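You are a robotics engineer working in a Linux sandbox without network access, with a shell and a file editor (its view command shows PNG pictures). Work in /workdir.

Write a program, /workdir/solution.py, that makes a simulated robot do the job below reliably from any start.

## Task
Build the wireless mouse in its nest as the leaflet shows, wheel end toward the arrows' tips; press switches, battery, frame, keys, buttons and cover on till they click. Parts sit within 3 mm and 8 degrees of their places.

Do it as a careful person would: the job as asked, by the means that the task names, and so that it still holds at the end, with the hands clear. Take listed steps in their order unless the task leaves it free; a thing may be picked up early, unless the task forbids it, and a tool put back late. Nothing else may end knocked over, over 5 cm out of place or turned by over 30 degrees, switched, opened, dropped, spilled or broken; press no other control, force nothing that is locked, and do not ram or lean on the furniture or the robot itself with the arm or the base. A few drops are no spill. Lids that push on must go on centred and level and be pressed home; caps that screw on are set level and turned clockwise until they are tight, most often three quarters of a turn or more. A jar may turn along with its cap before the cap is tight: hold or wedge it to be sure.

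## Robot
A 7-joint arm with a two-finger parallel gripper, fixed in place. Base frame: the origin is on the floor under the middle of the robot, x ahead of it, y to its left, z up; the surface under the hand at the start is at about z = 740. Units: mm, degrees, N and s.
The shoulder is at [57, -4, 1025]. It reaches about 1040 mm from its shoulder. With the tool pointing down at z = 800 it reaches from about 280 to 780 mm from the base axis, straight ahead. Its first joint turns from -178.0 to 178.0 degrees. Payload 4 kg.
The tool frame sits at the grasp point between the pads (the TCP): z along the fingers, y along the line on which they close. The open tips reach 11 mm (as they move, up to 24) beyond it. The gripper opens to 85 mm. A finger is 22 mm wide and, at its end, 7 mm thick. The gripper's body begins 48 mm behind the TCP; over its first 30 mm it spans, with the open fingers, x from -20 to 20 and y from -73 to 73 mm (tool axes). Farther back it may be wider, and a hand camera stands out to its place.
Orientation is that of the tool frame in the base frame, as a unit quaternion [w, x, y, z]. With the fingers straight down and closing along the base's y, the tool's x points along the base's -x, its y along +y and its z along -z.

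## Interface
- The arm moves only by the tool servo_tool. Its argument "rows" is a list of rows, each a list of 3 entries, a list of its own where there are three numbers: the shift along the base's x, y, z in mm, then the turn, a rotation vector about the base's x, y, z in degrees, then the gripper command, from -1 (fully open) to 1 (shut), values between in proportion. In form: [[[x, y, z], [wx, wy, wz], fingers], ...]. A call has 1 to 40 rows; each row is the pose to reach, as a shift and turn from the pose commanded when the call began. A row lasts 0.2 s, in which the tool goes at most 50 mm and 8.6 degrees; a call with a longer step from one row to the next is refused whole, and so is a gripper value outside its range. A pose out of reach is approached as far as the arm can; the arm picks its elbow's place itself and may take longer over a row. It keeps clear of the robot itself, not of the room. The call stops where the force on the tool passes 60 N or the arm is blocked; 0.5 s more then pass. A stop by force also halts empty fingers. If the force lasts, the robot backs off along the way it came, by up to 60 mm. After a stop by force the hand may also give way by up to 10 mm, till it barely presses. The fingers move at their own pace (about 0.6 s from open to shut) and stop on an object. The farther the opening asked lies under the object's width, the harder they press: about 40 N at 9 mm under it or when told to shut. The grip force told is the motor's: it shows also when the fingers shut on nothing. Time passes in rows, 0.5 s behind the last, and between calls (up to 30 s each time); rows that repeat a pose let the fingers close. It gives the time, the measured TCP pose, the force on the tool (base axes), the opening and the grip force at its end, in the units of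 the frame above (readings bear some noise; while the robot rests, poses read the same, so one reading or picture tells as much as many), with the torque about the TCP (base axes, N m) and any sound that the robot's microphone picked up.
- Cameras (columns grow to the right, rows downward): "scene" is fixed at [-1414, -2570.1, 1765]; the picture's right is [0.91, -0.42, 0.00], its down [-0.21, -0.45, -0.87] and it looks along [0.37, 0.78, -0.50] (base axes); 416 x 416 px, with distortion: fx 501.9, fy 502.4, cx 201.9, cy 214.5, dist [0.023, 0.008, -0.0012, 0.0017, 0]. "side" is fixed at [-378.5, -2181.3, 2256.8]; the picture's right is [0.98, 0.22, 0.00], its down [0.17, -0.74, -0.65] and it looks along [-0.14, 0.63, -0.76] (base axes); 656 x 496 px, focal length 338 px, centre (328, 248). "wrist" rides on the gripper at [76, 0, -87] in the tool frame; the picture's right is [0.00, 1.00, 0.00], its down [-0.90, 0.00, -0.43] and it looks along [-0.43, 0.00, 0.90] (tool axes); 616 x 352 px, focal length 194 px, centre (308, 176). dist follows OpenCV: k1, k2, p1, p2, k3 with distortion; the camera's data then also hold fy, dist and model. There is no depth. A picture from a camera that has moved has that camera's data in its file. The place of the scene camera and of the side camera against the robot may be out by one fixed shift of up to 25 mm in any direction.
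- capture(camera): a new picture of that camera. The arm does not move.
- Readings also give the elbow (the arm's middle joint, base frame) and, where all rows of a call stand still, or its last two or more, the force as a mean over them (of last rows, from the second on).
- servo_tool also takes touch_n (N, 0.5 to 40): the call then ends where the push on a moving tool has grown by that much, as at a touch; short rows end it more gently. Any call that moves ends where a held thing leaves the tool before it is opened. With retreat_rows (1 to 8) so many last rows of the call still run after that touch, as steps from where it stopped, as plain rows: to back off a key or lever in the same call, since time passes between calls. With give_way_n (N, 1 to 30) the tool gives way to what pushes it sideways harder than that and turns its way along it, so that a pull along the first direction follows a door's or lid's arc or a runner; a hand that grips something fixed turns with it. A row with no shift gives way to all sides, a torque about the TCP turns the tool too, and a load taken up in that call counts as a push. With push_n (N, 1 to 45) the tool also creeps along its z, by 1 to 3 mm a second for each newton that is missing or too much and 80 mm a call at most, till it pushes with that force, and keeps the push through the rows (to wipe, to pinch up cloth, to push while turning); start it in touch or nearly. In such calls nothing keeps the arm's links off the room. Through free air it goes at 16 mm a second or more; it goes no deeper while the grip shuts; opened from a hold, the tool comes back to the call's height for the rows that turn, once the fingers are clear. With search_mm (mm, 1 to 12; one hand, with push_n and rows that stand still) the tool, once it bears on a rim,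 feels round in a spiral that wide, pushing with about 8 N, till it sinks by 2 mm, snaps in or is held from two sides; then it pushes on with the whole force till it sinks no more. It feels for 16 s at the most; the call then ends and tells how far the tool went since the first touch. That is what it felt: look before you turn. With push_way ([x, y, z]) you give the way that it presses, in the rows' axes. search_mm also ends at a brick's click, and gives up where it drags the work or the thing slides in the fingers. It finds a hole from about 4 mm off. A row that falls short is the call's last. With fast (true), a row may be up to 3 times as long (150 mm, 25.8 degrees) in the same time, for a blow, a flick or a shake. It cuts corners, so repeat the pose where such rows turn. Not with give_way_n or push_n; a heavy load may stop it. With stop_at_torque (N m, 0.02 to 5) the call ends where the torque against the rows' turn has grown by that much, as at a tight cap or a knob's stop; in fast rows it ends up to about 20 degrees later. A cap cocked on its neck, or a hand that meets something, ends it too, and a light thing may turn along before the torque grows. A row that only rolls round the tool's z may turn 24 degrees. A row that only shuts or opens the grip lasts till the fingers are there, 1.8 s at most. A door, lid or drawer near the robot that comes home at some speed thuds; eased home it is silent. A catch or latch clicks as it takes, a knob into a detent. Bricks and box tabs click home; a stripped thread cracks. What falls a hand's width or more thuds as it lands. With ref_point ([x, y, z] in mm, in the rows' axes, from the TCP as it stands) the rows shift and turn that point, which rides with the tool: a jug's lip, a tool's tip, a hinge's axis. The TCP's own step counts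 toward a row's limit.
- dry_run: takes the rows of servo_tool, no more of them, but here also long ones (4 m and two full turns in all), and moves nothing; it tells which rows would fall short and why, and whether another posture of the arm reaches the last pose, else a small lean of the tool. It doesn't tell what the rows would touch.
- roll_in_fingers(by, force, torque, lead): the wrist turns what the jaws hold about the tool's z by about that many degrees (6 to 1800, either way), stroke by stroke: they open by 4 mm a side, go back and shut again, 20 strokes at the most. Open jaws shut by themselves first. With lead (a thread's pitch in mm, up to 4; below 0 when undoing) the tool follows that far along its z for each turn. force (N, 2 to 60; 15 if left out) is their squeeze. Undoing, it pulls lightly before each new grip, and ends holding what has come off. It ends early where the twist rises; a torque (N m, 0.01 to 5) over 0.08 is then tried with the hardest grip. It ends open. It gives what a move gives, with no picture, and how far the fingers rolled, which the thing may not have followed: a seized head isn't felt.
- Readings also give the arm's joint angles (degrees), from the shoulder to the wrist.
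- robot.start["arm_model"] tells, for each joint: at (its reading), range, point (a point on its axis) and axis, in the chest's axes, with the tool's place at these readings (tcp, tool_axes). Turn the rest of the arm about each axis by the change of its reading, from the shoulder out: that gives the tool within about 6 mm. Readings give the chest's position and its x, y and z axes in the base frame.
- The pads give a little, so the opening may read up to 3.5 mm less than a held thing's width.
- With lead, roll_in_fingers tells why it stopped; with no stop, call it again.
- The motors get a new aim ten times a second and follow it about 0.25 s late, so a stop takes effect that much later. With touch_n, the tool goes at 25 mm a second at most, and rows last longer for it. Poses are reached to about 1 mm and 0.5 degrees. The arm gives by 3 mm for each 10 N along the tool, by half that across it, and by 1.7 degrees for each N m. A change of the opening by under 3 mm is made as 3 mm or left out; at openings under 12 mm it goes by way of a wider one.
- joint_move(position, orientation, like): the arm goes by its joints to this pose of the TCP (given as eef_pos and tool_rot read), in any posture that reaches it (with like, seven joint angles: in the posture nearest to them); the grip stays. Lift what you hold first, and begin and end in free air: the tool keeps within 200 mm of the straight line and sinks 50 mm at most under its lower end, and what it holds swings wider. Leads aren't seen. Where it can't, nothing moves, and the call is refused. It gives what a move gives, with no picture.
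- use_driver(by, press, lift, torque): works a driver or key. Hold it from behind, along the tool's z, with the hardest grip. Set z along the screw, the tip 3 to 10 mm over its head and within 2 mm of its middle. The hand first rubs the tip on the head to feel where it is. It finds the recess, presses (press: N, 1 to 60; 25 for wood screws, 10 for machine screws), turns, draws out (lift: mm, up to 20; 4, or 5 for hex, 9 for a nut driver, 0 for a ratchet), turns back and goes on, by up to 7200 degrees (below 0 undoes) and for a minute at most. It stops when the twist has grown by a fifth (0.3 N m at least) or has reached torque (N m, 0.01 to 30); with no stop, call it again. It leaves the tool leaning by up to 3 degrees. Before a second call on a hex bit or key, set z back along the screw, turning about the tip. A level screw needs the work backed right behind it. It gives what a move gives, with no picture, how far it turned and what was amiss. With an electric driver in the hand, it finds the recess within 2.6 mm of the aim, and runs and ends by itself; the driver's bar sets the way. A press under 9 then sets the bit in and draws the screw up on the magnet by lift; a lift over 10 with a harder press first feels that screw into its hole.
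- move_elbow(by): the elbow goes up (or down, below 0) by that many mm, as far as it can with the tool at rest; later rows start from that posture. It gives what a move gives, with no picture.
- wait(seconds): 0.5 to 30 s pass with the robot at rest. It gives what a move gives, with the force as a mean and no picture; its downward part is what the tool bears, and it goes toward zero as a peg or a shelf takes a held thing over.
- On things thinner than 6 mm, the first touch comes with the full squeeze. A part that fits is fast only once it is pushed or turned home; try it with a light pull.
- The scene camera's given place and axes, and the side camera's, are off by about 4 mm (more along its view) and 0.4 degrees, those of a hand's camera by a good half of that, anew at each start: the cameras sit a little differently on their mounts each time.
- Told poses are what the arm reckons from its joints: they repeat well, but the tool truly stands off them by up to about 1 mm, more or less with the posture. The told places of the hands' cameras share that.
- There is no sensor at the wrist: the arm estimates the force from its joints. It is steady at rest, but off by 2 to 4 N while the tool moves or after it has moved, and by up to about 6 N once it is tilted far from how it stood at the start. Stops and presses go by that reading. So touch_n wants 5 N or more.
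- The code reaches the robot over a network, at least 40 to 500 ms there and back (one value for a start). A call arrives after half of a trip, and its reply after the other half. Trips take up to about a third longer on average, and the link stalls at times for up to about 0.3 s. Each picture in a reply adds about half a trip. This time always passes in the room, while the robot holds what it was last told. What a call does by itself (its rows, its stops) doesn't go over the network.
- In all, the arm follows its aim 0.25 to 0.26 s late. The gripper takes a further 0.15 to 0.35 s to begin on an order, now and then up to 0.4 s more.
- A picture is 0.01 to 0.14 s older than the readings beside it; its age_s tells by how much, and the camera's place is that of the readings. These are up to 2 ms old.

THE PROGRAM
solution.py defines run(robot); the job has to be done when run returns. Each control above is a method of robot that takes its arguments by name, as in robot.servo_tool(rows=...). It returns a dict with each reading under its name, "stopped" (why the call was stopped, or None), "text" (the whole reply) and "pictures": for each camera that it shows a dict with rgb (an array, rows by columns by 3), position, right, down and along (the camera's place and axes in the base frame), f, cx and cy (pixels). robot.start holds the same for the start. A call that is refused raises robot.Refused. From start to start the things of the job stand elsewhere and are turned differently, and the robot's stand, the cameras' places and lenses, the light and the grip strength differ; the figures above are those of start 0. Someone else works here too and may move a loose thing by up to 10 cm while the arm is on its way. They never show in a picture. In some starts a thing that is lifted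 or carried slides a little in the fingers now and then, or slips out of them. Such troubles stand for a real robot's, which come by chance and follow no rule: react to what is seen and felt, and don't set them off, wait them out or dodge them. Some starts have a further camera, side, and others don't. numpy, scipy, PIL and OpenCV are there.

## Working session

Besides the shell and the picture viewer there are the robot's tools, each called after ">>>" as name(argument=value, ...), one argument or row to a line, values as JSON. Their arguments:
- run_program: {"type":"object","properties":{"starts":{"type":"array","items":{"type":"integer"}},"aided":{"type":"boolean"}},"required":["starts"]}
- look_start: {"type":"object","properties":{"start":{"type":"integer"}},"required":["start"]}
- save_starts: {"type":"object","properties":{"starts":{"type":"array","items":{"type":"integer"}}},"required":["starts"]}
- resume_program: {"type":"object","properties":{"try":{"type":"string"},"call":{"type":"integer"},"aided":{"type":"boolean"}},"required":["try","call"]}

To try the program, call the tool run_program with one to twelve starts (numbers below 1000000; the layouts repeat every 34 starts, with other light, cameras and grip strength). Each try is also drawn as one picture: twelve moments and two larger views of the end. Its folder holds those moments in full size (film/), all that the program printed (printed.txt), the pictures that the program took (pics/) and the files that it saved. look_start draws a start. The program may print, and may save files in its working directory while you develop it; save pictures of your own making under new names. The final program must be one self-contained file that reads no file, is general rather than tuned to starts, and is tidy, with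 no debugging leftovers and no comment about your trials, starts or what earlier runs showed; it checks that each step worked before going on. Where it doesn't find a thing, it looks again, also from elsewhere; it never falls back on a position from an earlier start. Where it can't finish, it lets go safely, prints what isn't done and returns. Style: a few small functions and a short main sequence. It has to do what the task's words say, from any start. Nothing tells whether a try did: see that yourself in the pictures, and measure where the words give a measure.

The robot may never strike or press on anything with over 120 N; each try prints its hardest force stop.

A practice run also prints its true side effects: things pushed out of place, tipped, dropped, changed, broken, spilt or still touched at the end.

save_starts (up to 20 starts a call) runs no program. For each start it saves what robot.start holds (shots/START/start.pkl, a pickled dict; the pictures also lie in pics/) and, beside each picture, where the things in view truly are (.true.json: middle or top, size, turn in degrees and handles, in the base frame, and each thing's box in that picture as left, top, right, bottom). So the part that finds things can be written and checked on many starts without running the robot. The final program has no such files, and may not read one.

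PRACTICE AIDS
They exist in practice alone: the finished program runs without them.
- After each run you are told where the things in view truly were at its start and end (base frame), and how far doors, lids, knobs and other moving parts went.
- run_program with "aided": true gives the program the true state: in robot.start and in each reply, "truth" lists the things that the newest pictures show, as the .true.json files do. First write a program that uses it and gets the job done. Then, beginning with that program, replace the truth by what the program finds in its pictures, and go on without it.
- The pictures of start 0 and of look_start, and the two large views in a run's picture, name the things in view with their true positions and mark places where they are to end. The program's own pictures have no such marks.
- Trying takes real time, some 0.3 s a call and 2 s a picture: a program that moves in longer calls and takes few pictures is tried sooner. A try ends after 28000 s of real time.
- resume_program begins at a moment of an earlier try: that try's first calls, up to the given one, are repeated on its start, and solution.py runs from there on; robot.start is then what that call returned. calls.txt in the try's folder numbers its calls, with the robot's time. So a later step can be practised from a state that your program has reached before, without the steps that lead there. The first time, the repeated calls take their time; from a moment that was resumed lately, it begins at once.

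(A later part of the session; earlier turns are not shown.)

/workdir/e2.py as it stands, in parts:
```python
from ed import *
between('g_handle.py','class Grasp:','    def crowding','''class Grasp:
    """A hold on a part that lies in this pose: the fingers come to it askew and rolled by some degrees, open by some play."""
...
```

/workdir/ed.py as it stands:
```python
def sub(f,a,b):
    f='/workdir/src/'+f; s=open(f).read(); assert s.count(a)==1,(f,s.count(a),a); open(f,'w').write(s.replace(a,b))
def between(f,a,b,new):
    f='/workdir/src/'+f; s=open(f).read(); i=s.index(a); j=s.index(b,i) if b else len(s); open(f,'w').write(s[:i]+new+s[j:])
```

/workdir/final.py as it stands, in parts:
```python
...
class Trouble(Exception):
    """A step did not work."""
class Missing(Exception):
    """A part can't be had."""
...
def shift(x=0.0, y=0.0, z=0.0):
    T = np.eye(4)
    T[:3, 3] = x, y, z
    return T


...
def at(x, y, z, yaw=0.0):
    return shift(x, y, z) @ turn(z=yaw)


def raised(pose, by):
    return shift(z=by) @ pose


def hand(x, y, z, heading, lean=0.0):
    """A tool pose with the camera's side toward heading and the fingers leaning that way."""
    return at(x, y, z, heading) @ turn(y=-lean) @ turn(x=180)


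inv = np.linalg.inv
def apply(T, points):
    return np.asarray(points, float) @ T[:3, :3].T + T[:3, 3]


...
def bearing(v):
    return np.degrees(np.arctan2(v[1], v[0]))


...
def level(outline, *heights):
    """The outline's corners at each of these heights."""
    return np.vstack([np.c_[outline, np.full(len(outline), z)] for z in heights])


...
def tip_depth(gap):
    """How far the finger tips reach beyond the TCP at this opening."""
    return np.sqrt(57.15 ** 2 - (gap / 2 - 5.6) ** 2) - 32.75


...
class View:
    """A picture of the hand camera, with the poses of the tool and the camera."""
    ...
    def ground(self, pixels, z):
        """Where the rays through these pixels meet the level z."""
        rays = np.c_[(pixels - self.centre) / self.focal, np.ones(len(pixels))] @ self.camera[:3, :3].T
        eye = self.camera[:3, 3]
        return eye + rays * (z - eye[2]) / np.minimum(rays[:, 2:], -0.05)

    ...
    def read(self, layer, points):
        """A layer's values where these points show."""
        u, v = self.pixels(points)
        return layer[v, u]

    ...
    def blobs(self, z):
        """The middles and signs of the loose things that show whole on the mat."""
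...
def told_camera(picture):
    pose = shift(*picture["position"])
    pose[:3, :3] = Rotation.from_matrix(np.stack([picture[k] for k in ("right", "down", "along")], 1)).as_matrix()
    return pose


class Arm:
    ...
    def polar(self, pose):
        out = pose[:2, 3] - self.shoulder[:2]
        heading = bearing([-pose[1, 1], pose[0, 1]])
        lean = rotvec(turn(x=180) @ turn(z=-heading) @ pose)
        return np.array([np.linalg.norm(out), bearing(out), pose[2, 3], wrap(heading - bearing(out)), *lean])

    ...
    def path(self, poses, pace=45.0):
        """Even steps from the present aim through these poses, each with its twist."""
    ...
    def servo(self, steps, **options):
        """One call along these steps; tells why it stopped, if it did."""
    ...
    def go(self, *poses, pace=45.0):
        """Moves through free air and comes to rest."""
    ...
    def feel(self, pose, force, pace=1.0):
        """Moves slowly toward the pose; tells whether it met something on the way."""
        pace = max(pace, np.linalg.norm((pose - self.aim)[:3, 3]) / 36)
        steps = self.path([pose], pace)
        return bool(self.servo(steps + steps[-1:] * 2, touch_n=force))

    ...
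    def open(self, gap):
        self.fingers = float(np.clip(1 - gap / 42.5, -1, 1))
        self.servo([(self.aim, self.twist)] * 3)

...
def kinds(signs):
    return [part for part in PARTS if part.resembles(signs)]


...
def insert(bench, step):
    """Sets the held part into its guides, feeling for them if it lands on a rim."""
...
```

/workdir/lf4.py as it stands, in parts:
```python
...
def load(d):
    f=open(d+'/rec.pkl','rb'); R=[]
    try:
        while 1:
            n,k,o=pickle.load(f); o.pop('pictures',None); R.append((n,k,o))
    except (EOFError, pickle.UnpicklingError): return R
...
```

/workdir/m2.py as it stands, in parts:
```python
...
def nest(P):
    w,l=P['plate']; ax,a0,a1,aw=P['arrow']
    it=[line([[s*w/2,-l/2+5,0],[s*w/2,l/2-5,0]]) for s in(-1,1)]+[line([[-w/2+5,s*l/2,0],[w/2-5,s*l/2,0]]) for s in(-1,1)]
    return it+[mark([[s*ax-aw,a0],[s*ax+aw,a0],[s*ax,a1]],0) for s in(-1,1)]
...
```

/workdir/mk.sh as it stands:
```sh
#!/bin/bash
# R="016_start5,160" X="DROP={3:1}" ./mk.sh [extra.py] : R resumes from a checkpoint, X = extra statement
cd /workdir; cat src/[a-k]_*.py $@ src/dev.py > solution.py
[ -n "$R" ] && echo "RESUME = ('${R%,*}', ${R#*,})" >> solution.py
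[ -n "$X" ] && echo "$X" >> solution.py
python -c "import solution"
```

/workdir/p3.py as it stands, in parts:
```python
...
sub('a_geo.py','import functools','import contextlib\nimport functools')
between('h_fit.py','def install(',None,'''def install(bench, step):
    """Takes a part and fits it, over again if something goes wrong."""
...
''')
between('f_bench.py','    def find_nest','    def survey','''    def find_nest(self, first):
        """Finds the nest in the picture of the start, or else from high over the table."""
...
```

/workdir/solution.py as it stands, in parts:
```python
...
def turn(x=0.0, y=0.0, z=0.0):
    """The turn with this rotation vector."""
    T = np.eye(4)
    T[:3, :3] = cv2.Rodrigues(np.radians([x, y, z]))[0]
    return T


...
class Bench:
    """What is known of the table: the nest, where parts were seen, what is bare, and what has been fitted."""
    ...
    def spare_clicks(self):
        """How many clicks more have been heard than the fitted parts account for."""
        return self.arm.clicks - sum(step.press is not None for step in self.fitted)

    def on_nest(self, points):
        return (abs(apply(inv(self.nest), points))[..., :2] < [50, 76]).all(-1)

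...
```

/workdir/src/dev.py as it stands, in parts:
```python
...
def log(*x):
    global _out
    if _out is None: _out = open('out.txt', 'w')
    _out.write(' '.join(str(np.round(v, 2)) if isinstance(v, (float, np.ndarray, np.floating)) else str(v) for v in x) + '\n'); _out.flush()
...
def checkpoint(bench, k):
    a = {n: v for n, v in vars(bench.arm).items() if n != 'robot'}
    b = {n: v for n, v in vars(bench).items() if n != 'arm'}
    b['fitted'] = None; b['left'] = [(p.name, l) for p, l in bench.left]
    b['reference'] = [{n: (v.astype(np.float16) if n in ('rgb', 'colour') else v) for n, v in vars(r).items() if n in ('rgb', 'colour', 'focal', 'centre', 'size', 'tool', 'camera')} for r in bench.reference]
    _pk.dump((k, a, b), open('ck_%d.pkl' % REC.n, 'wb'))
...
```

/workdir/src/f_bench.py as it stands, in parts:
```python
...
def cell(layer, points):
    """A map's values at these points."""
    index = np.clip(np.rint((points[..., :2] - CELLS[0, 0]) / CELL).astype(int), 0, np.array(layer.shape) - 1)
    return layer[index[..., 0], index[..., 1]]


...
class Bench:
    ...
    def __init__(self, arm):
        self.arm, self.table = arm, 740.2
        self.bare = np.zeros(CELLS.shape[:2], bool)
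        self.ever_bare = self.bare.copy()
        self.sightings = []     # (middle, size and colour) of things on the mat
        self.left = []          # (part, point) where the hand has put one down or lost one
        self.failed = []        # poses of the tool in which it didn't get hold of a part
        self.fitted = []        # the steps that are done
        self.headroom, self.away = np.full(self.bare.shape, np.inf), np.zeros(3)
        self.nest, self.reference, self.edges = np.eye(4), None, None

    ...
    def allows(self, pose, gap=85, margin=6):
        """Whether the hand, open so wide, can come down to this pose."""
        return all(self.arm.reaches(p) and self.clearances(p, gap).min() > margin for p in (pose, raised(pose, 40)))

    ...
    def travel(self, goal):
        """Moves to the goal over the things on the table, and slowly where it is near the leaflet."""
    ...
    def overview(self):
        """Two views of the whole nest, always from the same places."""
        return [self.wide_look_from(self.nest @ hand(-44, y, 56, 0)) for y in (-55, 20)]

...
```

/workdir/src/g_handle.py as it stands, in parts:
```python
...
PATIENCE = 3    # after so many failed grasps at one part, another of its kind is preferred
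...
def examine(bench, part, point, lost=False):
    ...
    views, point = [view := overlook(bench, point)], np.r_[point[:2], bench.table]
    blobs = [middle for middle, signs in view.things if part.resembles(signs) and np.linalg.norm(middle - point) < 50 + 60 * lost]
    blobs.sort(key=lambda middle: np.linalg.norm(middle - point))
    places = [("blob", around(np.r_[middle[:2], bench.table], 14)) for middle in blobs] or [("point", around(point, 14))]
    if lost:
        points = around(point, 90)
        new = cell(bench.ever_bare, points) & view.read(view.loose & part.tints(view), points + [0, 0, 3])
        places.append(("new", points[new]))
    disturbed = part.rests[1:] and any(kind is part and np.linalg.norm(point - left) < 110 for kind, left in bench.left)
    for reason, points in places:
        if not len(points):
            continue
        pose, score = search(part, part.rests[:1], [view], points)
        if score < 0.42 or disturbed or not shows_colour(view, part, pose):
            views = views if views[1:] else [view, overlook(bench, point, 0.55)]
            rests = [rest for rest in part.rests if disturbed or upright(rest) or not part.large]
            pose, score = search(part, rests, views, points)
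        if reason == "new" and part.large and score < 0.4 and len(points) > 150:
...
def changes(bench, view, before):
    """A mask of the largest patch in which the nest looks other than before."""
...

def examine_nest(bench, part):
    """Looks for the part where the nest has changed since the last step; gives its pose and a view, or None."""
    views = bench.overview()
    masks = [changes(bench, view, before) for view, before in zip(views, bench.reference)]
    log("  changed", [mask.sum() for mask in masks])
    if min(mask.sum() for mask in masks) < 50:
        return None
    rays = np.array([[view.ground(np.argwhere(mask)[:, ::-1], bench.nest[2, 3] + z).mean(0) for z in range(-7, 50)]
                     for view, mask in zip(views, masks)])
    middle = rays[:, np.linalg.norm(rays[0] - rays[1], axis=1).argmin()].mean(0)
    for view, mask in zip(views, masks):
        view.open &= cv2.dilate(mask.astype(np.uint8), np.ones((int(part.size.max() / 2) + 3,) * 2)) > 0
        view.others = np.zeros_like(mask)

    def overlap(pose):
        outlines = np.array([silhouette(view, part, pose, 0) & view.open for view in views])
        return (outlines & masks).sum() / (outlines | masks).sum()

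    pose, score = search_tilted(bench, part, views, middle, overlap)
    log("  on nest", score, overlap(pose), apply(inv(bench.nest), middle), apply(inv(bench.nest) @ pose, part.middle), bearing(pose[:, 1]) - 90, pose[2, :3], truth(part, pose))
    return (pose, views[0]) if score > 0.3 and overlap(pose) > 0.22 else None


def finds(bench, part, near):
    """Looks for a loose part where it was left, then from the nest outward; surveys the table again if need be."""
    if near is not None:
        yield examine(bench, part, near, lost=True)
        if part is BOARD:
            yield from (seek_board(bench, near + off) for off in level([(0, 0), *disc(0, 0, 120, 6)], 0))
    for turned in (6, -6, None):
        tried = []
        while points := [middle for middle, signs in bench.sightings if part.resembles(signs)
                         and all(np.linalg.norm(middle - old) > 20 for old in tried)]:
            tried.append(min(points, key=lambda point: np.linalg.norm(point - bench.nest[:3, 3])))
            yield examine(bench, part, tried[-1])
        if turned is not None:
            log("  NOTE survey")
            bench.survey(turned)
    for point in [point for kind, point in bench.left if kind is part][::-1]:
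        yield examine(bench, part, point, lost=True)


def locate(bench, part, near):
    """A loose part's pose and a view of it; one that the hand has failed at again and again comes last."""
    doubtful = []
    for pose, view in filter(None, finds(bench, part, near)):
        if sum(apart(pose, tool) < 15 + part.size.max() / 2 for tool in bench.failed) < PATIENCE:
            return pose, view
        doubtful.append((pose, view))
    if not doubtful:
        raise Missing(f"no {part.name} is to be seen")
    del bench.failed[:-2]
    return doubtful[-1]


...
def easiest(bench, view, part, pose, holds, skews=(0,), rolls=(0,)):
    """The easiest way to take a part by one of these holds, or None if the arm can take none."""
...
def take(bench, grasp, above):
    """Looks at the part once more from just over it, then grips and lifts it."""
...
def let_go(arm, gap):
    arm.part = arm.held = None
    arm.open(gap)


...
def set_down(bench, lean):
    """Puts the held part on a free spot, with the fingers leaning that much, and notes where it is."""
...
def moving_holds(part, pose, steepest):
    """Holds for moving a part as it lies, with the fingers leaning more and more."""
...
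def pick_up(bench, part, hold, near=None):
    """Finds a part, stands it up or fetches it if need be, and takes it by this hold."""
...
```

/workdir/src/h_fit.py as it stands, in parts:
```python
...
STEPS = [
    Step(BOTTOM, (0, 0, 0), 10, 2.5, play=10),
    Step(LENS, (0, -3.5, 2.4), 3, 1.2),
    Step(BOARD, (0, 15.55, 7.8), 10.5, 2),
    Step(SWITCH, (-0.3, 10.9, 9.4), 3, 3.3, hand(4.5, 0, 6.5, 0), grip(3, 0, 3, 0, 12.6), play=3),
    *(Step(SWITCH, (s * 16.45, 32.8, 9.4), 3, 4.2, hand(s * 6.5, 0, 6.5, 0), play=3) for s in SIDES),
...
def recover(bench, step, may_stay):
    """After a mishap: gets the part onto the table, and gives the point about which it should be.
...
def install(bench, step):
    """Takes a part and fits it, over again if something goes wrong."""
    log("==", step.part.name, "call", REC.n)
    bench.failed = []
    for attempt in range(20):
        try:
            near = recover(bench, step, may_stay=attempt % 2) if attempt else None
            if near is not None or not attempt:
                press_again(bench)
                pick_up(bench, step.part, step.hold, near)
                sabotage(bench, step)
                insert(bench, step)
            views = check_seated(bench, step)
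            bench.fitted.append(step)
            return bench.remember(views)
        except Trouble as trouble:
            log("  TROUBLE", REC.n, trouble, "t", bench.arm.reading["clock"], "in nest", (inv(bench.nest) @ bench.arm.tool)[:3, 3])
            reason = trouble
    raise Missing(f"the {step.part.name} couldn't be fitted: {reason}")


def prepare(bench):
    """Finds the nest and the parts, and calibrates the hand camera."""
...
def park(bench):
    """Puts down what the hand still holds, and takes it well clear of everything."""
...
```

```bash
cd /workdir && cat > q1.py <<'F'
import sys, glob, os, json, numpy as np
sys.path.insert(0,'.')
import importlib; S=importlib.import_module('final')
from PIL import Image
np.set_printoptions(suppress=True,precision=2,linewidth=200)
d='runs/064_start255'
caps=[l.split() for l in open(d+'/calls.txt') if 'capture' in l]
ps=sorted(glob.glob(d+'/pics/*_wrist.png'),key=lambda p:int(os.path.basename(p).split('_')[0]))[1:]
for c,p in zip(caps,ps):
    if not 418<=int(c[0])<=486: continue
    j=json.load(open(p[:-3]+'json')); j['rgb']=np.asarray(Image.open(p).convert('RGB'))
    v=S.View(j,S.told_camera(j)@S.inv(S.MOUNT),S.MOUNT,85); v.loose=v.thing
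    for m,s in v.blobs(746):
        if s[0]>85 and s[0]<150 and s[1]<90: print(c[0],m,s,[k.name for k in S.kinds(s)])
F
python q1.py
```

```text
444 [ 568.75 -537.2   746.  ] [111.62  58.93  10.45   0.39   1.43] []
446 [ 568.  -536.8  746. ] [112.56  62.37  10.22   0.39   1.45] []
459 [368.59  19.44 746.  ] [114.07  60.7   29.72   0.39   0.97] ['frame']
473 [ 567.81 -538.5   746.  ] [111.79  58.67  10.83   0.39   1.43] []
475 [ 568.56 -536.58  746.  ] [111.94  60.1   10.57   0.39   1.49] []
483 [375.    21.83 746.  ] [112.76  61.64  30.38   0.37   0.96] ['frame']
486 [372.43  20.79 746.  ] [116.13  62.22  30.49   0.38   0.88] ['frame']
```

```bash
cd /workdir && python - <<'F'
from ed import *
sub('g_handle.py','''    disturbed = part.rests[1:] and any(kind is part and np.linalg.norm(point - left) < 110 for kind, left in bench.left)
''','''    reach = np.inf if part.large and cell(bench.ever_bare, point) else 110
    disturbed = part.rests[1:] and any(kind is part and np.linalg.norm(point - left) < reach for kind, left in bench.left)
''')
between('g_handle.py','def examine_nest','    for view, mask in zip(views, masks):\n        view.open','''def intrusion(bench):
    """Two views of the nest, masks of what has changed in it since the last step, and the middle of that; or None."""
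    views = bench.overview()
    masks = [changes(bench, view, before) for view, before in zip(views, bench.reference)]
    log("  changed", [mask.sum() for mask in masks])
    if min(mask.sum() for mask in masks) < 50:
        return None
    rays = np.array([[view.ground(np.argwhere(mask)[:, ::-1], bench.nest[2, 3] + z).mean(0) for z in range(-7, 50)]
                     for view, mask in zip(views, masks)])
    return views, masks, rays[:, np.linalg.norm(rays[0] - rays[1], axis=1).argmin()].mean(0)


def examine_nest(bench, part):
    """Looks for the part where the nest has changed since the last step; gives its pose and a view, or None."""
    if not (found := intrusion(bench)):
        return None
    views, masks, middle = found
''')
sub('g_handle.py','''def finds(bench, part, near):''','''def stroke(bench, part, line):
    """Points for the shut finger tips along the x of this pose and off the nest, just clear of what is fitted in it;
    and how ill they serve to push off a part that lies at the pose's origin.
    """
    plate = apply(bench.nest, level(list(itertools.product(range(-52, 53, 8), range(-78, 79, 12))), 6))
    x, y, z = apply(inv(line), np.r_[bench.edges, plate]).T
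    half, floor = part.size.max() / 2, bench.table + 2 - line[2, 3]
    end = x[abs(y) < half].max(initial=0) + 25
    points = np.array([(s, 0, z[(abs(x - s) < 22) & (abs(y) < 12.5)].max(initial=floor) + 2.5)
                       for s in np.arange(-half - 14, end, 6)])
    in_the_way = z[(x > 0) & (abs(y) < half / 2)].max(initial=floor)
    return apply(line, points), points[points[:, 0] < -half / 2, 2].max() + in_the_way + end / 10


def brush_off(bench, part):
    """Gently pushes a part that can't be taken there off the nest; tells whether anything lay on it."""
    if not (found := intrusion(bench)):
        return False
    arm, ways = bench.arm, []
    for heading, side, turned in itertools.product(range(0, 360, 30), (0, -6, 6, -12, 12), (90, -90)):
        line = at(*found[2], bearing(bench.nest[:3, 0]) + heading) @ shift(y=side)
        points, cost = stroke(bench, part, line)
        tools = [hand(*point, bearing(line[:3, 0]) + turned) @ shift(z=-tip_depth(0)) for point in points]
        repeats = sum(np.linalg.norm((tools[0] - old)[:2, 3]) < 20 for old in bench.brushed)
        if bench.allows(tools[0], 0, 15) and bench.allows(tools[-1], 0, 15):
            ways.append((cost + abs(side) / 2 + abs(arm.polar(tools[0])[3]) / 90 + 20 * repeats, tools))
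    if not ways:
        return False
    cost, tools = min(ways, key=lambda way: way[0])
    log("  BRUSH", cost, apply(inv(bench.nest), found[2]), [apply(inv(bench.nest) @ t, [0, 0, tip_depth(0)]) for t in (tools[0], tools[len(tools) // 3], tools[-1])])
    bench.brushed.append(tools[0])
    arm.open(0)
    above = raised(tools[0], bench.nest[2, 3] + 95 - tools[0][2, 3])
    bench.travel(above)
    if not arm.feel(tools[0], 6, pace=4):
        arm.servo(arm.path(tools[1:]), touch_n=12)
    log("   brushed to", apply(inv(bench.nest) @ arm.tool, [0, 0, tip_depth(0)]), arm.reading["stopped"])
    arm.go(raised(arm.aim, (above - arm.aim)[2, 3]), pace=8)
    return True


def finds(bench, part, near):''')
sub('g_handle.py','''    if not doubtful:
        raise Missing(''','''    if not doubtful:
        if brush_off(bench, part):
            raise Trouble("it lay askew on the nest")
        raise Missing(''')
sub('f_bench.py','''        self.fitted = []  ''','''        self.brushed = []       # poses from which it has tried to push a part off the nest
        self.fitted = []  ''')
sub('h_fit.py','''    bench.failed = []
''','''    bench.failed, bench.brushed = [], []
''')
F
sed -n '/^def recover/,/^def install/p' src/h_fit.py; grep -n "bench.failed" src/[a-k]_*.py
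```

```text
def recover(bench, step, may_stay):
    """After a mishap: gets the part onto the table, and gives the point about which it should be.

    If it may stay, and lies in its place, it is left there and no point is given.
    """
    arm, part = bench.arm, step.part
    if not arm.part:
        bench.left.append((part, np.r_[arm.tool[:2, 3], bench.table]))
        withdraw(bench)
        if bench.spare_clicks() > 0:
            return None
        if not (found := examine_nest(bench, part)):
            return bench.left[-1][1]
        pose, view = found
        if may_stay and lies_in_place(bench, step, pose, view):
            log("  NOTE stays")
            return None
        take(bench, easiest(bench, view, part, pose, moving_holds(part, pose, 30), range(-45, 46, 15)), view)
    return put_back(bench)


def install(bench, step):
src/g_handle.py:244:        if sum(apart(pose, tool) < 15 + part.size.max() / 2 for tool in bench.failed) < PATIENCE:
src/g_handle.py:251:    del bench.failed[:-2]
src/g_handle.py:310:        failures = sum(np.linalg.norm((tool - old)[:3] * [12, 12, 12, 1]) < 4 for old in bench.failed)
src/g_handle.py:336:    bench.failed.append(grasp.tool(pose))
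src/g_handle.py:355:    bench.failed.pop()
src/g_handle.py:490:            bench.failed.extend(PATIENCE * [pose])
src/h_fit.py:169:    bench.failed, bench.brushed = [], []
```

```bash
cd /workdir && python - <<'F'
from ed import *
sub('g_handle.py','np.arange(-half - 14, end, 6)','np.arange(-half - 14, end, 7)')
sub('g_handle.py','''    arm.open(0)
    above = raised(tools[0], bench.nest[2, 3] + 95 - tools[0][2, 3])
    bench.travel(above)
''','''    above = raised(tools[0], bench.nest[2, 3] + 95 - tools[0][2, 3])
    arm.go(raised(arm.aim, 40))
    arm.open(0)
    bench.travel(above)
''')
sub('h_fit.py','''        take(bench, easiest(bench, view, part, pose, moving_holds(part, pose, 30), range(-45, 46, 15)), view)
''','''        grasp = easiest(bench, view, part, pose, moving_holds(part, pose, 30), range(-45, 46, 15))
        misses = sum(bench.on_nest(tool[:3, 3]) for tool in bench.failed) - len(bench.brushed)
        if part.large and (not grasp or misses > PATIENCE) and brush_off(bench, part):
            raise Trouble("it lay askew on the nest")
        take(bench, grasp, view)
''')
F
cat > src/x_brush.py <<'F'


# dev: large parts are dropped askew about the mouse; the first drops of each are only to be brushed off
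DROPS = {11: 2, 14: 2, 15: 1, 16: 3}; FORCE = [False]; SEED = 0
_en, _sv, _bo = examine_nest, Bench.survey, brush_off
def examine_nest(bench, part): return None if FORCE[0] else _en(bench, part)
Bench.survey = lambda self, turned=0: None if FORCE[0] else _sv(self, turned)
def brush_off(bench, part):
    FORCE[0] = False
    return _bo(bench, part)
def build(bench, first=0):
    try:
        if not first: prepare(bench)
        rng = np.random.default_rng(int(bench.nest[0, 3] * 1000 + bench.nest[1, 3] * 77) + SEED); arm = bench.arm
        for k, step in enumerate(STEPS):
            if k < first: continue
            checkpoint(bench, k); near = None
            for n in range(DROPS.get(k, 0)):
                bench.failed, bench.brushed = [], []
                log('== drop', step.part.name, 'forced' if n != 1 else 'free', 'call', REC.n)
                try:
                    pick_up(bench, step.part, step.hold, near)
                    while True:
                        x = rng.choice([-1, 1]) * rng.uniform(18, 40) if rng.uniform() < .75 else rng.uniform(-18, 18)
                        pose = bench.nest @ at(x, rng.uniform(-50, 45), 0, rng.uniform(-70, 70)) @ turn(*rng.uniform(-24, 24, 2)) @ shift(*-step.part.middle)
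                        tool = pose @ inv(arm.held)
                        tool = raised(tool, bench.nest[2, 3] + rng.uniform(40, 48) - apply(pose, step.part.shape.corners)[:, 2].min())
                        if bench.allows(tool, margin=25): break
                    bench.travel(tool); let_go(arm, arm.gap + 20); arm.servo([(arm.aim, arm.twist)] * 3)
                    arm.go(raised(arm.aim, 20)); arm.go(hand(*arm.aim[:3, 3], bearing(arm.aim[:3, 0])))
                except Trouble as t: log('  TROUBLE before', t)
                FORCE[0] = n != 1
                for attempt in range(1, 20):
                    try:
                        near = recover(bench, step, False); pick_up(bench, step.part, step.hold, near)
                        log('  NOTE rescued in', attempt, 'brushed', len(bench.brushed), 'clicks', bench.spare_clicks())
                        set_down(bench, 0); near = bench.left[-1][1]; break
                    except Trouble as t: log('  TROUBLE', REC.n, t)
                else: raise Missing('attempts')
                FORCE[0] = False
            install(bench, step)
        print('built', bench.spare_clicks())
    except Missing as reason:
        log("  NOTE NOT RESCUED", reason); print('NOT RESCUED', reason)
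    park(bench)
F
./mk.sh src/x_brush.py
```

```text
(no output)
```

>>> run_program(
  starts=[256,255,249,5,12,26,73,9,20,28],
  aided=true,
)

```text
start 256: the program ran to its end; ended at 5383 s after 2119 calls; force stops 0; side effects: none; picture: runs/065_start256/film.png
truly, at the start (base frame, mm): mouse bottom middle [581.0, 464.0, 749.0], turned -47.0 degrees; sensor lens middle [196.0, 418.0, 746.0], turned -144.0 degrees; mouse board middle [516.0, 577.0, 757.0], turned -34.0 degrees; scroll wheel middle [414.0, 473.0, 758.0], turned 59.0 degrees; mouse frame middle [740.0, 296.0, 748.0], turned -59.0 degrees; left mouse button middle [768.0, 69.0, 748.0], turned -61.0 degrees; wheel stand middle [414.0, 473.0, 750.0], turned -31.0 degrees
truly, at the end (base frame, mm): mouse bottom middle [604.0, 364.0, 759.0], turned -45.0 degrees; mouse frame middle [604.0, 364.0, 766.0], turned -45.0 degrees; left mouse button middle [609.0, 393.0, 778.0], turned -45.0 degrees; wheel stand middle [413.0, 473.0, 750.0], turned -32.0 degrees; board rest middle [512.0, 571.0, 746.0], turned -34.0 degrees
built 0

start 255: the program ran to its end; ended at 3769 s after 1822 calls; force stops 0; side effects: none; picture: runs/065_start255/film.png
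truly, at the start (base frame, mm): mouse bottom middle [363.0, 245.0, 749.0], turned -105.0 degrees; sensor lens middle [675.0, 197.0, 746.0], turned -78.0 degrees; mouse board middle [631.0, 90.0, 757.0], turned -96.0 degrees; scroll wheel middle [612.0, 262.0, 758.0], turned 17.0 degrees; brass weight middle [487.0, 61.0, 747.0], turned 77.0 degrees; brass weight middle [523.0, -165.0, 747.0], turned 125.0 degrees; brass weight middle [634.0, -88.0, 747.0], turned -79.0 degrees; micro switch middle [541.0, 82.0, 743.0], turned -151.0 degrees; micro switch middle [595.0, 177.0, 743.0], turned -155.0 degrees; micro switch middle [528.0, 147.0, 743.0], turned -47.0 degrees; battery pack middle [524.0, -103.0, 746.0], turned -58.0 degrees; mouse frame middle [358.0, -7.0, 748.0], turned -130.0 degrees; speed key middle [445.0, -173.0, 743.0], turned -177.0 degrees; speed key middle [659.0, -44.0, 743.0], turned -69.0 degrees; left mouse button middle [311.0, -214.0, 748.0], turned -128.0 degrees; right mouse button middle [323.0, -294.0, 748.0], turned 12.0 degrees
truly, at the end (base frame, mm): mouse bottom middle [535.0, -20.0, 759.0], turned -90.0 degrees; mouse board middle [550.0, -20.0, 763.0], turned -90.0 degrees; scroll wheel middle [569.0, -20.0, 766.0], turned 0.0 degrees; brass weight middle [498.0, -6.0, 759.0], turned -14.0 degrees; brass weight middle [498.0, -34.0, 759.0], turned 54.0 degrees; brass weight middle [498.0, -20.0, 759.0], turned -149.0 degrees; battery pack middle [513.0, -20.0, 759.0], turned -90.0 degrees; mouse frame middle [535.0, -20.0, 766.0], turned -90.0 degrees; speed key middle [537.0, -20.0, 778.0], turned 90.0 degrees; speed key middle [548.0, -20.0, 778.0], turned -90.0 degrees; left mouse button middle [559.0, -3.0, 778.0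], turned -91.0 degrees; right mouse button middle [559.0, -37.0, 778.0], turned -90.0 degrees; palm cover middle [504.0, -20.0, 779.0], turned -91.0 degrees; board rest middle [534.0, 130.0, 746.0], turned -50.0 degrees; wheel stand middle [612.0, 261.0, 750.0], turned -73.0 degrees; mouse leaflet middle [831.0, -46.0, 873.0], turned -82.0 degrees
built 0

start 249: the program ran to its end; ended at 3290 s after 1434 calls; force stops 0; side effects: none; picture: runs/065_start249/film.png
truly, at the start (base frame, mm): mouse bottom middle [467.0, 232.0, 749.0], turned 72.0 degrees; sensor lens middle [572.0, 45.0, 746.0], turned -85.0 degrees; mouse board middle [428.0, 60.0, 757.0], turned -63.0 degrees; scroll wheel middle [606.0, 112.0, 758.0], turned 23.0 degrees; brass weight middle [592.0, -272.0, 747.0], turned -101.0 degrees; brass weight middle [398.0, -330.0, 747.0], turned -91.0 degrees; brass weight middle [612.0, -227.0, 747.0], turned -55.0 degrees; micro switch middle [609.0, -192.0, 743.0], turned -100.0 degrees; micro switch middle [557.0, 215.0, 743.0], turned -107.0 degrees; battery pack middle [509.0, -285.0, 746.0], turned -104.0 degrees; mouse frame middle [409.0, -63.0, 748.0], turned 129.0 degrees; speed key middle [710.0, -489.0, 743.0], turned 77.0 degrees; left mouse button middle [651.0, -279.0, 748.0], turned 149.0 degrees; right mouse button middle [693.0, -404.0, 748.0], turned -93.0 degrees; palm cover middle [534.0, -413.0, 748.0], turned 0.0 degrees; wheel stand middle [606.0, 112.0, 750.0], turned -67.0 degrees
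truly, at the end (base frame, mm): mouse bottom middle [585.0, -120.0, 759.0], turned -90.0 degrees; scroll wheel middle [618.0, -120.0, 766.0], turned 0.0 degrees; brass weight middle [548.0, -120.0, 759.0], turned -154.0 degrees; brass weight middle [548.0, -134.0, 759.0], turned -139.0 degrees; brass weight middle [548.0, -106.0, 759.0], turned -143.0 degrees; battery pack middle [563.0, -120.0, 759.0], turned -90.0 degrees; mouse frame middle [585.0, -120.0, 766.0], turned -91.0 degrees; speed key middle [598.0, -120.0, 778.0], turned -89.0 degrees; speed key middle [587.0, -120.0, 778.0], turned -89.0 degrees; left mouse button middle [609.0, -103.0, 778.0], turned -91.0 degrees; right mouse button middle [609.0, -137.0, 778.0], turned -90.0 degrees; palm cover middle [554.0, -120.0, 779.0], turned -90.0 degrees; board rest middle [421.0, 56.0, 746.0], turned -63.0 degrees; wheel stand middle [606.0, 112.0, 750.0], turned -67.0 degrees; mouse leaflet middle [831.0, -118.0, 873.0], turned -88.0 degrees
built 0

start 5: the program ran to its end; ended at 4500 s after 1676 calls; force stops 0; side effects: none; picture: runs/065_start5/film.png
truly, at the start (base frame, mm): mouse bottom middle [400.0, -112.0, 749.0], turned 117.0 degrees; mouse board middle [467.0, 130.0, 757.0], turned -83.0 degrees; scroll wheel middle [603.0, 294.0, 758.0], turned -25.0 degrees; brass weight middle [530.0, 111.0, 747.0], turned -101.0 degrees; brass weight middle [614.0, -159.0, 747.0], turned 99.0 degrees; brass weight middle [538.0, -251.0, 747.0], turned -130.0 degrees; micro switch middle [404.0, 232.0, 743.0], turned -62.0 degrees; micro switch middle [505.0, -81.0, 743.0], turned 71.0 degrees; battery pack middle [524.0, -303.0, 746.0], turned 108.0 degrees; mouse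 frame middle [628.0, -74.0, 748.0], turned -91.0 degrees; speed key middle [393.0, 9.0, 743.0], turned -106.0 degrees; speed key middle [528.0, -176.0, 743.0], turned -104.0 degrees; left mouse button middle [434.0, -349.0, 748.0], turned 81.0 degrees; right mouse button middle [634.0, -264.0, 748.0], turned -146.0 degrees; palm cover middle [294.0, -221.0, 748.0], turned -48.0 degrees; trackball board middle [544.0, -385.0, 757.0], turned -90.0 degrees
truly, at the end (base frame, mm): mouse bottom middle [535.0, 30.0, 759.0], turned -90.0 degrees; scroll wheel middle [568.0, 30.0, 766.0], turned 180.0 degrees; brass weight middle [498.0, 30.0, 759.0], turned 23.0 degrees; brass weight middle [498.0, 16.0, 759.0], turned 152.0 degrees; battery pack middle [513.0, 30.0, 759.0], turned 90.0 degrees; mouse frame middle [535.0, 30.0, 766.0], turned -90.0 degrees; speed key middle [548.0, 30.0, 778.0], turned -90.0 degrees; speed key middle [537.0, 30.0, 778.0], turned 90.0 degrees; left mouse button middle [559.0, 47.0, 778.0], turned -91.0 degrees; right mouse button middle [559.0, 13.0, 778.0], turned -89.0 degrees; palm cover middle [504.0, 30.0, 779.0], turned -90.0 degrees; board rest middle [594.0, 159.0, 746.0], turned -71.0 degrees; wheel stand middle [603.0, 294.0, 750.0], turned -115.0 degrees; mouse leaflet middle [819.0, -5.0, 873.0], turned -95.0 degrees
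built 0

start 12: the program ran to its end; ended at 4090 s after 1740 calls; force stops 0; side effects: none; picture: runs/065_start12/film.png
truly, at the start (base frame, mm): mouse bottom middle [415.0, 323.0, 749.0], turned -40.0 degrees; mouse board middle [515.0, 566.0, 757.0], turned -78.0 degrees; brass weight middle [484.0, 212.0, 747.0], turned -13.0 degrees; brass weight middle [470.0, 80.0, 747.0], turned -43.0 degrees; battery pack middle [581.0, 204.0, 746.0], turned -124.0 degrees; mouse frame middle [634.0, 297.0, 748.0], turned 146.0 degrees; speed key middle [660.0, 225.0, 743.0], turned 136.0 degrees; left mouse button middle [743.0, 135.0, 748.0], turned -78.0 degrees; right mouse button middle [650.0, 112.0, 748.0], turned 102.0 degrees; palm cover middle [723.0, 376.0, 748.0], turned -164.0 degrees; trackball board middle [869.0, 113.0, 757.0], turned -45.0 degrees; board rest middle [869.0, 113.0, 746.0], turned -45.0 degrees
truly, at the end (base frame, mm): mouse bottom middle [569.0, 399.0, 759.0], turned -45.0 degrees; mouse frame middle [569.0, 399.0, 766.0], turned -45.0 degrees; palm cover middle [547.0, 378.0, 779.0], turned -45.0 degrees; board rest middle [474.0, 463.0, 746.0], turned -16.0 degrees
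built 0

start 26: the program ran to its end; ended at 3311 s after 1520 calls; force stops 0; side effects: track board rest was pushed out of place; track board was pushed out of place; picture: runs/065_start26/film.png
truly, at the start (base frame, mm): mouse bottom middle [208.0, 505.0, 749.0], turned 84.0 degrees; sensor lens middle [428.0, 808.0, 746.0], turned 113.0 degrees; mouse board middle [309.0, 653.0, 757.0], turned -18.0 degrees; scroll wheel middle [259.0, 737.0, 758.0], turned 72.0 degrees; micro switch middle [378.0, 787.0, 743.0], turned 105.0 degrees; micro switch middle [350.0, 582.0, 743.0], turned -19.0 degrees; battery pack middle [607.0, 393.0, 746.0], turned 1.0 degrees; mouse frame middle [517.0, 410.0, 748.0], turned -45.0 degrees; speed key middle [563.0, 134.0, 743.0], turned 72.0 degrees; left mouse button middle [596.0, 236.0, 748.0], turned -82.0 degrees; right mouse button middle [353.0, 325.0, 748.0], turned 33.0 degrees; palm cover middle [315.0, 425.0, 748.0], turned -128.0 degrees; trackball board middle [763.0, 218.0, 757.0], turned -45.0 degrees
truly, at the end (base frame, mm): mouse bottom middle [462.0, 505.0, 759.0], turned -45.0 degrees; mouse board middle [474.0, 516.0, 763.0], turned -45.0 degrees; brass weight middle [436.0, 479.0, 759.0], turned 130.0 degrees; brass weight middle [426.0, 486.0, 760.0], turned 113.0 degrees; brass weight middle [446.0, 469.0, 759.0], turned -105.0 degrees; battery pack middle [447.0, 490.0, 759.0], turned -45.0 degrees; mouse frame middle [462.0, 505.0, 766.0], turned -45.0 degrees; left mouse button middle [467.0, 534.0, 778.0], turned -46.0 degrees; right mouse button middle [431.0, 568.0, 758.0], turned 135.0 degrees; palm cover middle [315.0, 425.0, 748.0], turned -128.0 degrees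; trackball board middle [614.0, 338.0, 755.0], turned -61.0 degrees; board rest middle [605.0, 353.0, 746.0], turned -61.0 degrees
NOT RESCUED attempts

start 73: the program ran to its end; ended at 3655 s after 1585 calls; force stops 0; side effects: none; picture: runs/065_start73/film.png
truly, at the start (base frame, mm): mouse bottom middle [400.0, -112.0, 749.0], turned 117.0 degrees; sensor lens middle [405.0, 308.0, 746.0], turned 80.0 degrees; mouse board middle [467.0, 131.0, 757.0], turned -83.0 degrees; scroll wheel middle [603.0, 294.0, 758.0], turned -25.0 degrees; brass weight middle [614.0, -158.0, 747.0], turned 99.0 degrees; brass weight middle [538.0, -251.0, 747.0], turned -130.0 degrees; micro switch middle [362.0, 275.0, 743.0], turned 128.0 degrees; micro switch middle [404.0, 232.0, 743.0], turned -62.0 degrees; battery pack middle [524.0, -303.0, 746.0], turned 108.0 degrees; mouse frame middle [628.0, -74.0, 748.0], turned -91.0 degrees; speed key middle [393.0, 9.0, 743.0], turned -106.0 degrees; speed key middle [528.0, -176.0, 743.0], turned -104.0 degrees; left mouse button middle [434.0, -349.0, 748.0], turned 81.0 degrees; right mouse button middle [634.0, -264.0, 748.0], turned -146.0 degrees; palm cover middle [294.0, -221.0, 748.0], turned -48.0 degrees; board rest middle [459.0, 130.0, 746.0], turned -83.0 degrees
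truly, at the end (base frame, mm): mouse bottom middle [535.0, 30.0, 759.0], turned -90.0 degrees; scroll wheel middle [568.0, 30.0, 766.0], turned 1.0 degrees; brass weight middle [517.0, 137.0, 745.0], turned 95.0 degrees; brass weight middle [498.0, 32.0, 760.0], turned 19.0 degrees; battery pack middle [513.0, 30.0, 759.0], turned 90.0 degrees; mouse frame middle [535.0, 30.0, 766.0], turned -90.0 degrees; speed key middle [548.0, 30.0, 778.0], turned -90.0 degrees; speed key middle [537.0, 30.0, 778.0], turned 91.0 degrees; left mouse button middle [559.0, 47.0, 778.0], turned -90.0 degrees; right mouse button middle [559.0, 13.0, 778.0], turned -89.0 degrees; palm cover middle [504.0, 30.0, 779.0], turned -90.0 degrees; board rest middle [595.0, 139.0, 746.0], turned -78.0 degrees; wheel stand middle [604.0, 294.0, 750.0], turned -115.0 degrees; mouse leaflet middle [819.0, -5.0, 873.0], turned -95.0 degrees
built 0

start 9: the program ran to its end; ended at 3338 s after 1380 calls; force stops 0; side effects: none; picture: runs/065_start9/film.png
truly, at the start (base frame, mm): mouse bottom middle [548.0, 143.0, 749.0], turned -120.0 degrees; sensor lens middle [372.0, 195.0, 746.0], turned -166.0 degrees; mouse board middle [613.0, 251.0, 757.0], turned -86.0 degrees; scroll wheel middle [464.0, 333.0, 758.0], turned -17.0 degrees; brass weight middle [706.0, 153.0, 747.0], turned 115.0 degrees; brass weight middle [627.0, -245.0, 747.0], turned -14.0 degrees; brass weight middle [544.0, -220.0, 747.0], turned 101.0 degrees; micro switch middle [641.0, 353.0, 743.0], turned -41.0 degrees; micro switch middle [454.0, 15.0, 743.0], turned -120.0 degrees; micro switch middle [459.0, 234.0, 743.0], turned 1.0 degrees; battery pack middle [443.0, -147.0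, 746.0], turned 134.0 degrees; mouse frame middle [524.0, -67.0, 748.0], turned 73.0 degrees; speed key middle [522.0, -326.0, 743.0], turned -62.0 degrees; speed key middle [463.0, 51.0, 743.0], turned -154.0 degrees; left mouse button middle [360.0, -97.0, 748.0], turned 74.0 degrees; right mouse button middle [523.0, -271.0, 748.0], turned 29.0 degrees
truly, at the end (base frame, mm): mouse bottom middle [585.0, 30.0, 759.0], turned -90.0 degrees; mouse board middle [600.0, 30.0, 763.0], turned -90.0 degrees; scroll wheel middle [618.0, 30.0, 766.0], turned 0.0 degrees; brass weight middle [548.0, 44.0, 759.0], turned -56.0 degrees; brass weight middle [548.0, 19.0, 760.0], turned -74.0 degrees; brass weight middle [548.0, 32.0, 761.0], turned 51.0 degrees; battery pack middle [563.0, 30.0, 759.0], turned 90.0 degrees; mouse frame middle [585.0, 30.0, 766.0], turned -90.0 degrees; speed key middle [587.0, 30.0, 778.0], turned 90.0 degrees; speed key middle [598.0, 30.0, 778.0], turned 89.0 degrees; left mouse button middle [609.0, 47.0, 778.0], turned -91.0 degrees; right mouse button middle [609.0, 13.0, 778.0], turned -91.0 degrees; palm cover middle [554.0, 30.0, 779.0], turned -90.0 degrees; board rest middle [605.0, 251.0, 746.0], turned -86.0 degrees; wheel stand middle [464.0, 332.0, 750.0], turned -107.0 degrees; mouse leaflet middle [865.0, -6.0, 873.0], turned -89.0 degrees
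built 0

start 20: the program ran to its end; ended at 2769 s after 1417 calls; force stops 0; side effects: none; picture: runs/065_start20/film.png
truly, at the start (base frame, mm): mouse bottom middle [375.0, -191.0, 749.0], turned 126.0 degrees; mouse board middle [550.0, 117.0, 757.0], turned -90.0 degrees; scroll wheel middle [690.0, 110.0, 758.0], turned -2.0 degrees; brass weight middle [453.0, -352.0, 747.0], turned 116.0 degrees; brass weight middle [482.0, -429.0, 747.0], turned -125.0 degrees; brass weight middle [561.0, -243.0, 747.0], turned 169.0 degrees; battery pack middle [380.0, -285.0, 746.0], turned 174.0 degrees; mouse frame middle [665.0, -233.0, 748.0], turned -82.0 degrees; speed key middle [521.0, -522.0, 743.0], turned 141.0 degrees; left mouse button middle [675.0, -339.0, 748.0], turned -109.0 degrees; right mouse button middle [488.0, -289.0, 748.0], turned 5.0 degrees; palm cover middle [397.0, -22.0, 748.0], turned -166.0 degrees; board rest middle [542.0, 117.0, 746.0], turned -90.0 degrees; wheel stand middle [691.0, 110.0, 750.0], turned -92.0 degrees
truly, at the end (base frame, mm): mouse bottom middle [585.0, -120.0, 759.0], turned -90.0 degrees; scroll wheel middle [618.0, -120.0, 766.0], turned -180.0 degrees; brass weight middle [548.0, -121.0, 759.0], turned 59.0 degrees; brass weight middle [548.0, -135.0, 759.0], turned -83.0 degrees; brass weight middle [548.0, -106.0, 759.0], turned 121.0 degrees; battery pack middle [563.0, -120.0, 759.0], turned -90.0 degrees; mouse frame middle [585.0, -120.0, 766.0], turned -90.0 degrees; speed key middle [598.0, -120.0, 778.0], turned 90.0 degrees; speed key middle [587.0, -120.0, 778.0], turned -90.0 degrees; left mouse button middle [609.0, -104.0, 778.0], turned -91.0 degrees;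 right mouse button middle [609.0, -137.0, 778.0], turned -90.0 degrees; palm cover middle [554.0, -120.0, 779.0], turned -90.0 degrees; board rest middle [542.0, 117.0, 746.0], turned -90.0 degrees; wheel stand middle [690.0, 110.0, 750.0], turned -92.0 degrees; mouse leaflet middle [880.0, -134.0, 873.0], turned -93.0 degrees
built 0

start 28: the program ran to its end; ended at 2767 s after 1363 calls; force stops 0; side effects: none; picture: runs/065_start28/film.png
truly, at the start (base frame, mm): mouse bottom middle [169.0, 411.0, 749.0], turned 109.0 degrees; sensor lens middle [391.0, 767.0, 746.0], turned 155.0 degrees; mouse board middle [307.0, 585.0, 757.0], turned -51.0 degrees; scroll wheel middle [238.0, 680.0, 758.0], turned 25.0 degrees; battery pack middle [537.0, 320.0, 746.0], turned 21.0 degrees; mouse frame middle [433.0, 247.0, 748.0], turned -177.0 degrees; right mouse button middle [470.0, 108.0, 748.0], turned 93.0 degrees; palm cover middle [674.0, 217.0, 748.0], turned 99.0 degrees; board rest middle [301.0, 580.0, 746.0], turned -51.0 degrees; wheel stand middle [238.0, 680.0, 750.0], turned -65.0 degrees
truly, at the end (base frame, mm): mouse bottom middle [463.0, 435.0, 759.0], turned -45.0 degrees; mouse board middle [474.0, 446.0, 763.0], turned -45.0 degrees; brass weight middle [446.0, 399.0, 759.0], turned -177.0 degrees; brass weight middle [426.0, 419.0, 760.0], turned 50.0 degrees; brass weight middle [437.0, 409.0, 759.0], turned 50.0 degrees; battery pack middle [448.0, 420.0, 759.0], turned -45.0 degrees; mouse frame middle [463.0, 435.0, 766.0], turned -45.0 degrees; speed key middle [464.0, 436.0, 778.0], turned -46.0 degrees; left mouse button middle [468.0, 464.0, 778.0], turned -45.0 degrees; right mouse button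 middle [492.0, 440.0, 778.0], turned -44.0 degrees; palm cover middle [441.0, 413.0, 779.0], turned -45.0 degrees; board rest middle [301.0, 580.0, 746.0], turned -51.0 degrees; mouse leaflet middle [644.0, 581.0, 873.0], turned -49.0 degrees
built 0
```

```bash
cd /workdir; python - <<'F'
import glob,re
for f in sorted(glob.glob('runs/065*/out.txt')):
    print('#',f[5:-8]); t=open(f).read()
    for blk in t.split('== drop')[1:]:
        L=blk.split('\n'); out=[L[0].strip()]
        for l in L[1:]:
            if l.startswith('=='): break
            if 'BRUSH' in l: out.append('B')
            if 'on nest' in l: out.append('n'+l.split()[2])
            if 'TROUBLE' in l: out.append({'it lay':'','it has be':'moved','the fingers met':'met','the fingers missed':'miss','it slipped':'slip','it is out':'reach','it could':'NOPOS','it has slid':'slid'}.get(next((k for k in ('it lay','it has be','the fingers met','the fingers missed','it slipped','it is out','it could','it has slid') if k in l),''),l.strip()[8:50]))
            if 'NOTE r' in l or 'NOT RES' in l: out.append(l.strip()[5:])
        print('  ',' '.join(out)[:260])
F
```

```text
# 065_start12
   frame forced call 483 B  n0.62 rescued in 2 brushed 1 clicks 0
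   frame free call 558 n0.69 rescued in 1 brushed 0 clicks 0
   left button forced call 798 moved miss moved miss rescued in 5 brushed 0 clicks 0
   left button free call 943 rescued in 1 brushed 0 clicks 0
   right button forced call 1074 B  n0.57 moved n0.66 miss n0.6 moved n0.62 met n0.6 rescued in 6 brushed 1 clicks 0
   cover forced call 1276 miss rescued in 2 brushed 0 clicks 0
   cover free call 1379 rescued in 1 brushed 0 clicks 0
   cover forced call 1446 moved moved miss rescued in 4 brushed 0 clicks 0
# 065_start20
   frame forced call 459 B  n0.6 rescued in 2 brushed 1 clicks 0
   frame free call 532 n0.71 rescued in 1 brushed 0 clicks 0
   left button forced call 782 slip rescued in 1 brushed 0 clicks 0
   left button free call 831 n0.77 rescued in 1 brushed 0 clicks 0
   right button forced call 958 rescued in 1 brushed 0 clicks 0
   cover forced call 1098 slip rescued in 2 brushed 0 clicks 0
   cover free call 1153 miss rescued in 2 brushed 0 clicks 0
   cover forced call 1251 B  rescued in 2 brushed 1 clicks 0
# 065_start249
   frame forced call 435 B  n0.29 rescued in 2 brushed 1 clicks 0
   frame free call 517 n0.74 rescued in 1 brushed 0 clicks 0
   left button forced call 758 B  rescued in 2 brushed 1 clicks 0
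   left button free call 826 rescued in 1 brushed 0 clicks 0
   right button forced call 972 miss rescued in 2 brushed 0 clicks 0
   cover forced call 1130 B  n0.81 rescued in 2 brushed 1 clicks 0
   cover free call 1203 n0.7 rescued in 1 brushed 0 clicks 0
   cover forced call 1259 B  n0.78 rescued in 2 brushed 1 clicks 0
# 065_start255
   frame forced call 441 rescued in 1 brushed 0 clicks 0
   frame free call 493 n0.59 rescued in 1 brushed 0 clicks 0 slip rescued in 2 brushed 0 clicks 0
   left button forced call 735 rescued in 1 brushed 0 clicks 0
   left button free call 789 miss rescued in 2 brushed 0 clicks 0 slip rescued in 3 brushed 0 clicks 0
   right button forced call 997 rescued in 1 brushed 0 clicks 0
   cover forced call 1116 slip rescued in 1 brushed 0 clicks 0
   cover free call 1147 n0.56 miss n0.53 met n0.54 miss n0.72 rescued in 4 brushed 0 clicks 0
   cover forced call 1237 met miss miss moved miss miss moved miss miss miss moved moved miss miss rescued in 15 brushed 0 clicks 0
# 065_start256
   frame forced call 668 met rescued in 1 brushed 0 clicks 0
   frame free call 710 n0.73 rescued in 1 brushed 0 clicks 0
   left button forced call 941 miss rescued in 2 brushed 0 clicks 0
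   left button free call 1029 rescued in 1 brushed 0 clicks 0
   right button forced call 1161 rescued in 1 brushed 0 clicks 0
   cover forced call 1299 rescued in 1 brushed 0 clicks 0
   cover free call 1391 miss rescued in 2 brushed 0 clicks 0 slip rescued in 3 brushed 0 clicks 0
   cover forced call 1510 moved moved moved moved moved met met moved moved moved miss moved rescued in 13 brushed 0 clicks 0 slip rescued in 14 brushed 0 clicks 0
# 065_start26
   frame forced call 524 B  n0.59 rescued in 2 brushed 1 clicks 0
   frame free call 597 n0.69 rescued in 1 brushed 0 clicks 0
   left button forced call 829 rescued in 1 brushed 0 clicks 0
   left button free call 904 n0.45 moved n0.39 moved n0.68 rescued in 3 brushed 0 clicks 0
   right button forced call 1072 miss moved moved miss met miss moved moved moved met moved moved miss met moved moved moved miss moved NOT RESCUED attempts
# 065_start28
   frame forced call 424 B  n0.63 rescued in 2 brushed 1 clicks 0
   frame free call 498 n0.5 rescued in 1 brushed 0 clicks 0
   left button forced call 721 rescued in 1 brushed 0 clicks 0
   left button free call 760 moved n0.49 slip rescued in 3 brushed 0 clicks 0
   right button forced call 893 slip rescued in 2 brushed 0 clicks 0
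   cover forced call 1047 rescued in 1 brushed 0 clicks 0
   cover free call 1107 rescued in 1 brushed 0 clicks 0
   cover forced call 1189 B  n0.66 rescued in 2 brushed 1 clicks 0
# 065_start5
   frame forced call 414 moved moved moved moved moved moved moved B  n0.74 rescued in 9 brushed 1 clicks 0
   frame free call 704 n0.6 rescued in 1 brushed 0 clicks 0
   left button forced call 939 B  rescued in 2 brushed 1 clicks 0
   left button free call 1006 rescued in 1 brushed 0 clicks 0
   right button forced call 1139 miss miss rescued in 3 brushed 0 clicks 0
   cover forced call 1307 slip rescued in 2 brushed 0 clicks 0
   cover free call 1384 n0.65 met n0.55 met n0.63 met n0.8 met n0.67 met n0.66 met n0.55 moved n0.65 rescued in 8 brushed 0 clicks 0
   cover forced call 1539 rescued in 1 brushed 0 clicks 0
# 065_start73
   frame forced call 425 B  n0.2 met n0.6 rescued in 3 brushed 1 clicks 0
   frame free call 514 n0.76 rescued in 1 brushed 0 clicks 0
   left button forced call 730 rescued in 1 brushed 0 clicks 0
   left button free call 769 rescued in 1 brushed 0 clicks 0
   right button forced call 895 rescued in 1 brushed 0 clicks 0
   cover forced call 1041 B  n0.63 rescued in 2 brushed 1 clicks 0
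   cover free call 1114 slip rescued in 2 brushed 0 clicks 0
   cover forced call 1231 moved moved rescued in 3 brushed 0 clicks 0
# 065_start9
   frame forced call 406 met rescued in 2 brushed 0 clicks 0
   frame free call 469 n0.53 rescued in 1 brushed 0 clicks 0
   left button forced call 694 rescued in 1 brushed 0 clicks 0
   left button free call 746 rescued in 1 brushed 0 clicks 0
   right button forced call 876 B  n0.33 moved n0.38 moved n0.39 moved n0.34 moved n0.33 moved n0.35 B  n0.44 moved n0.35 rescued in 9 brushed 2 clicks 0
   cover forced call 1099 rescued in 1 brushed 0 clicks 0
   cover free call 1156 rescued in 1 brushed 0 clicks 0
   cover forced call 1221 B  rescued in 2 brushed 1 clicks 0
```

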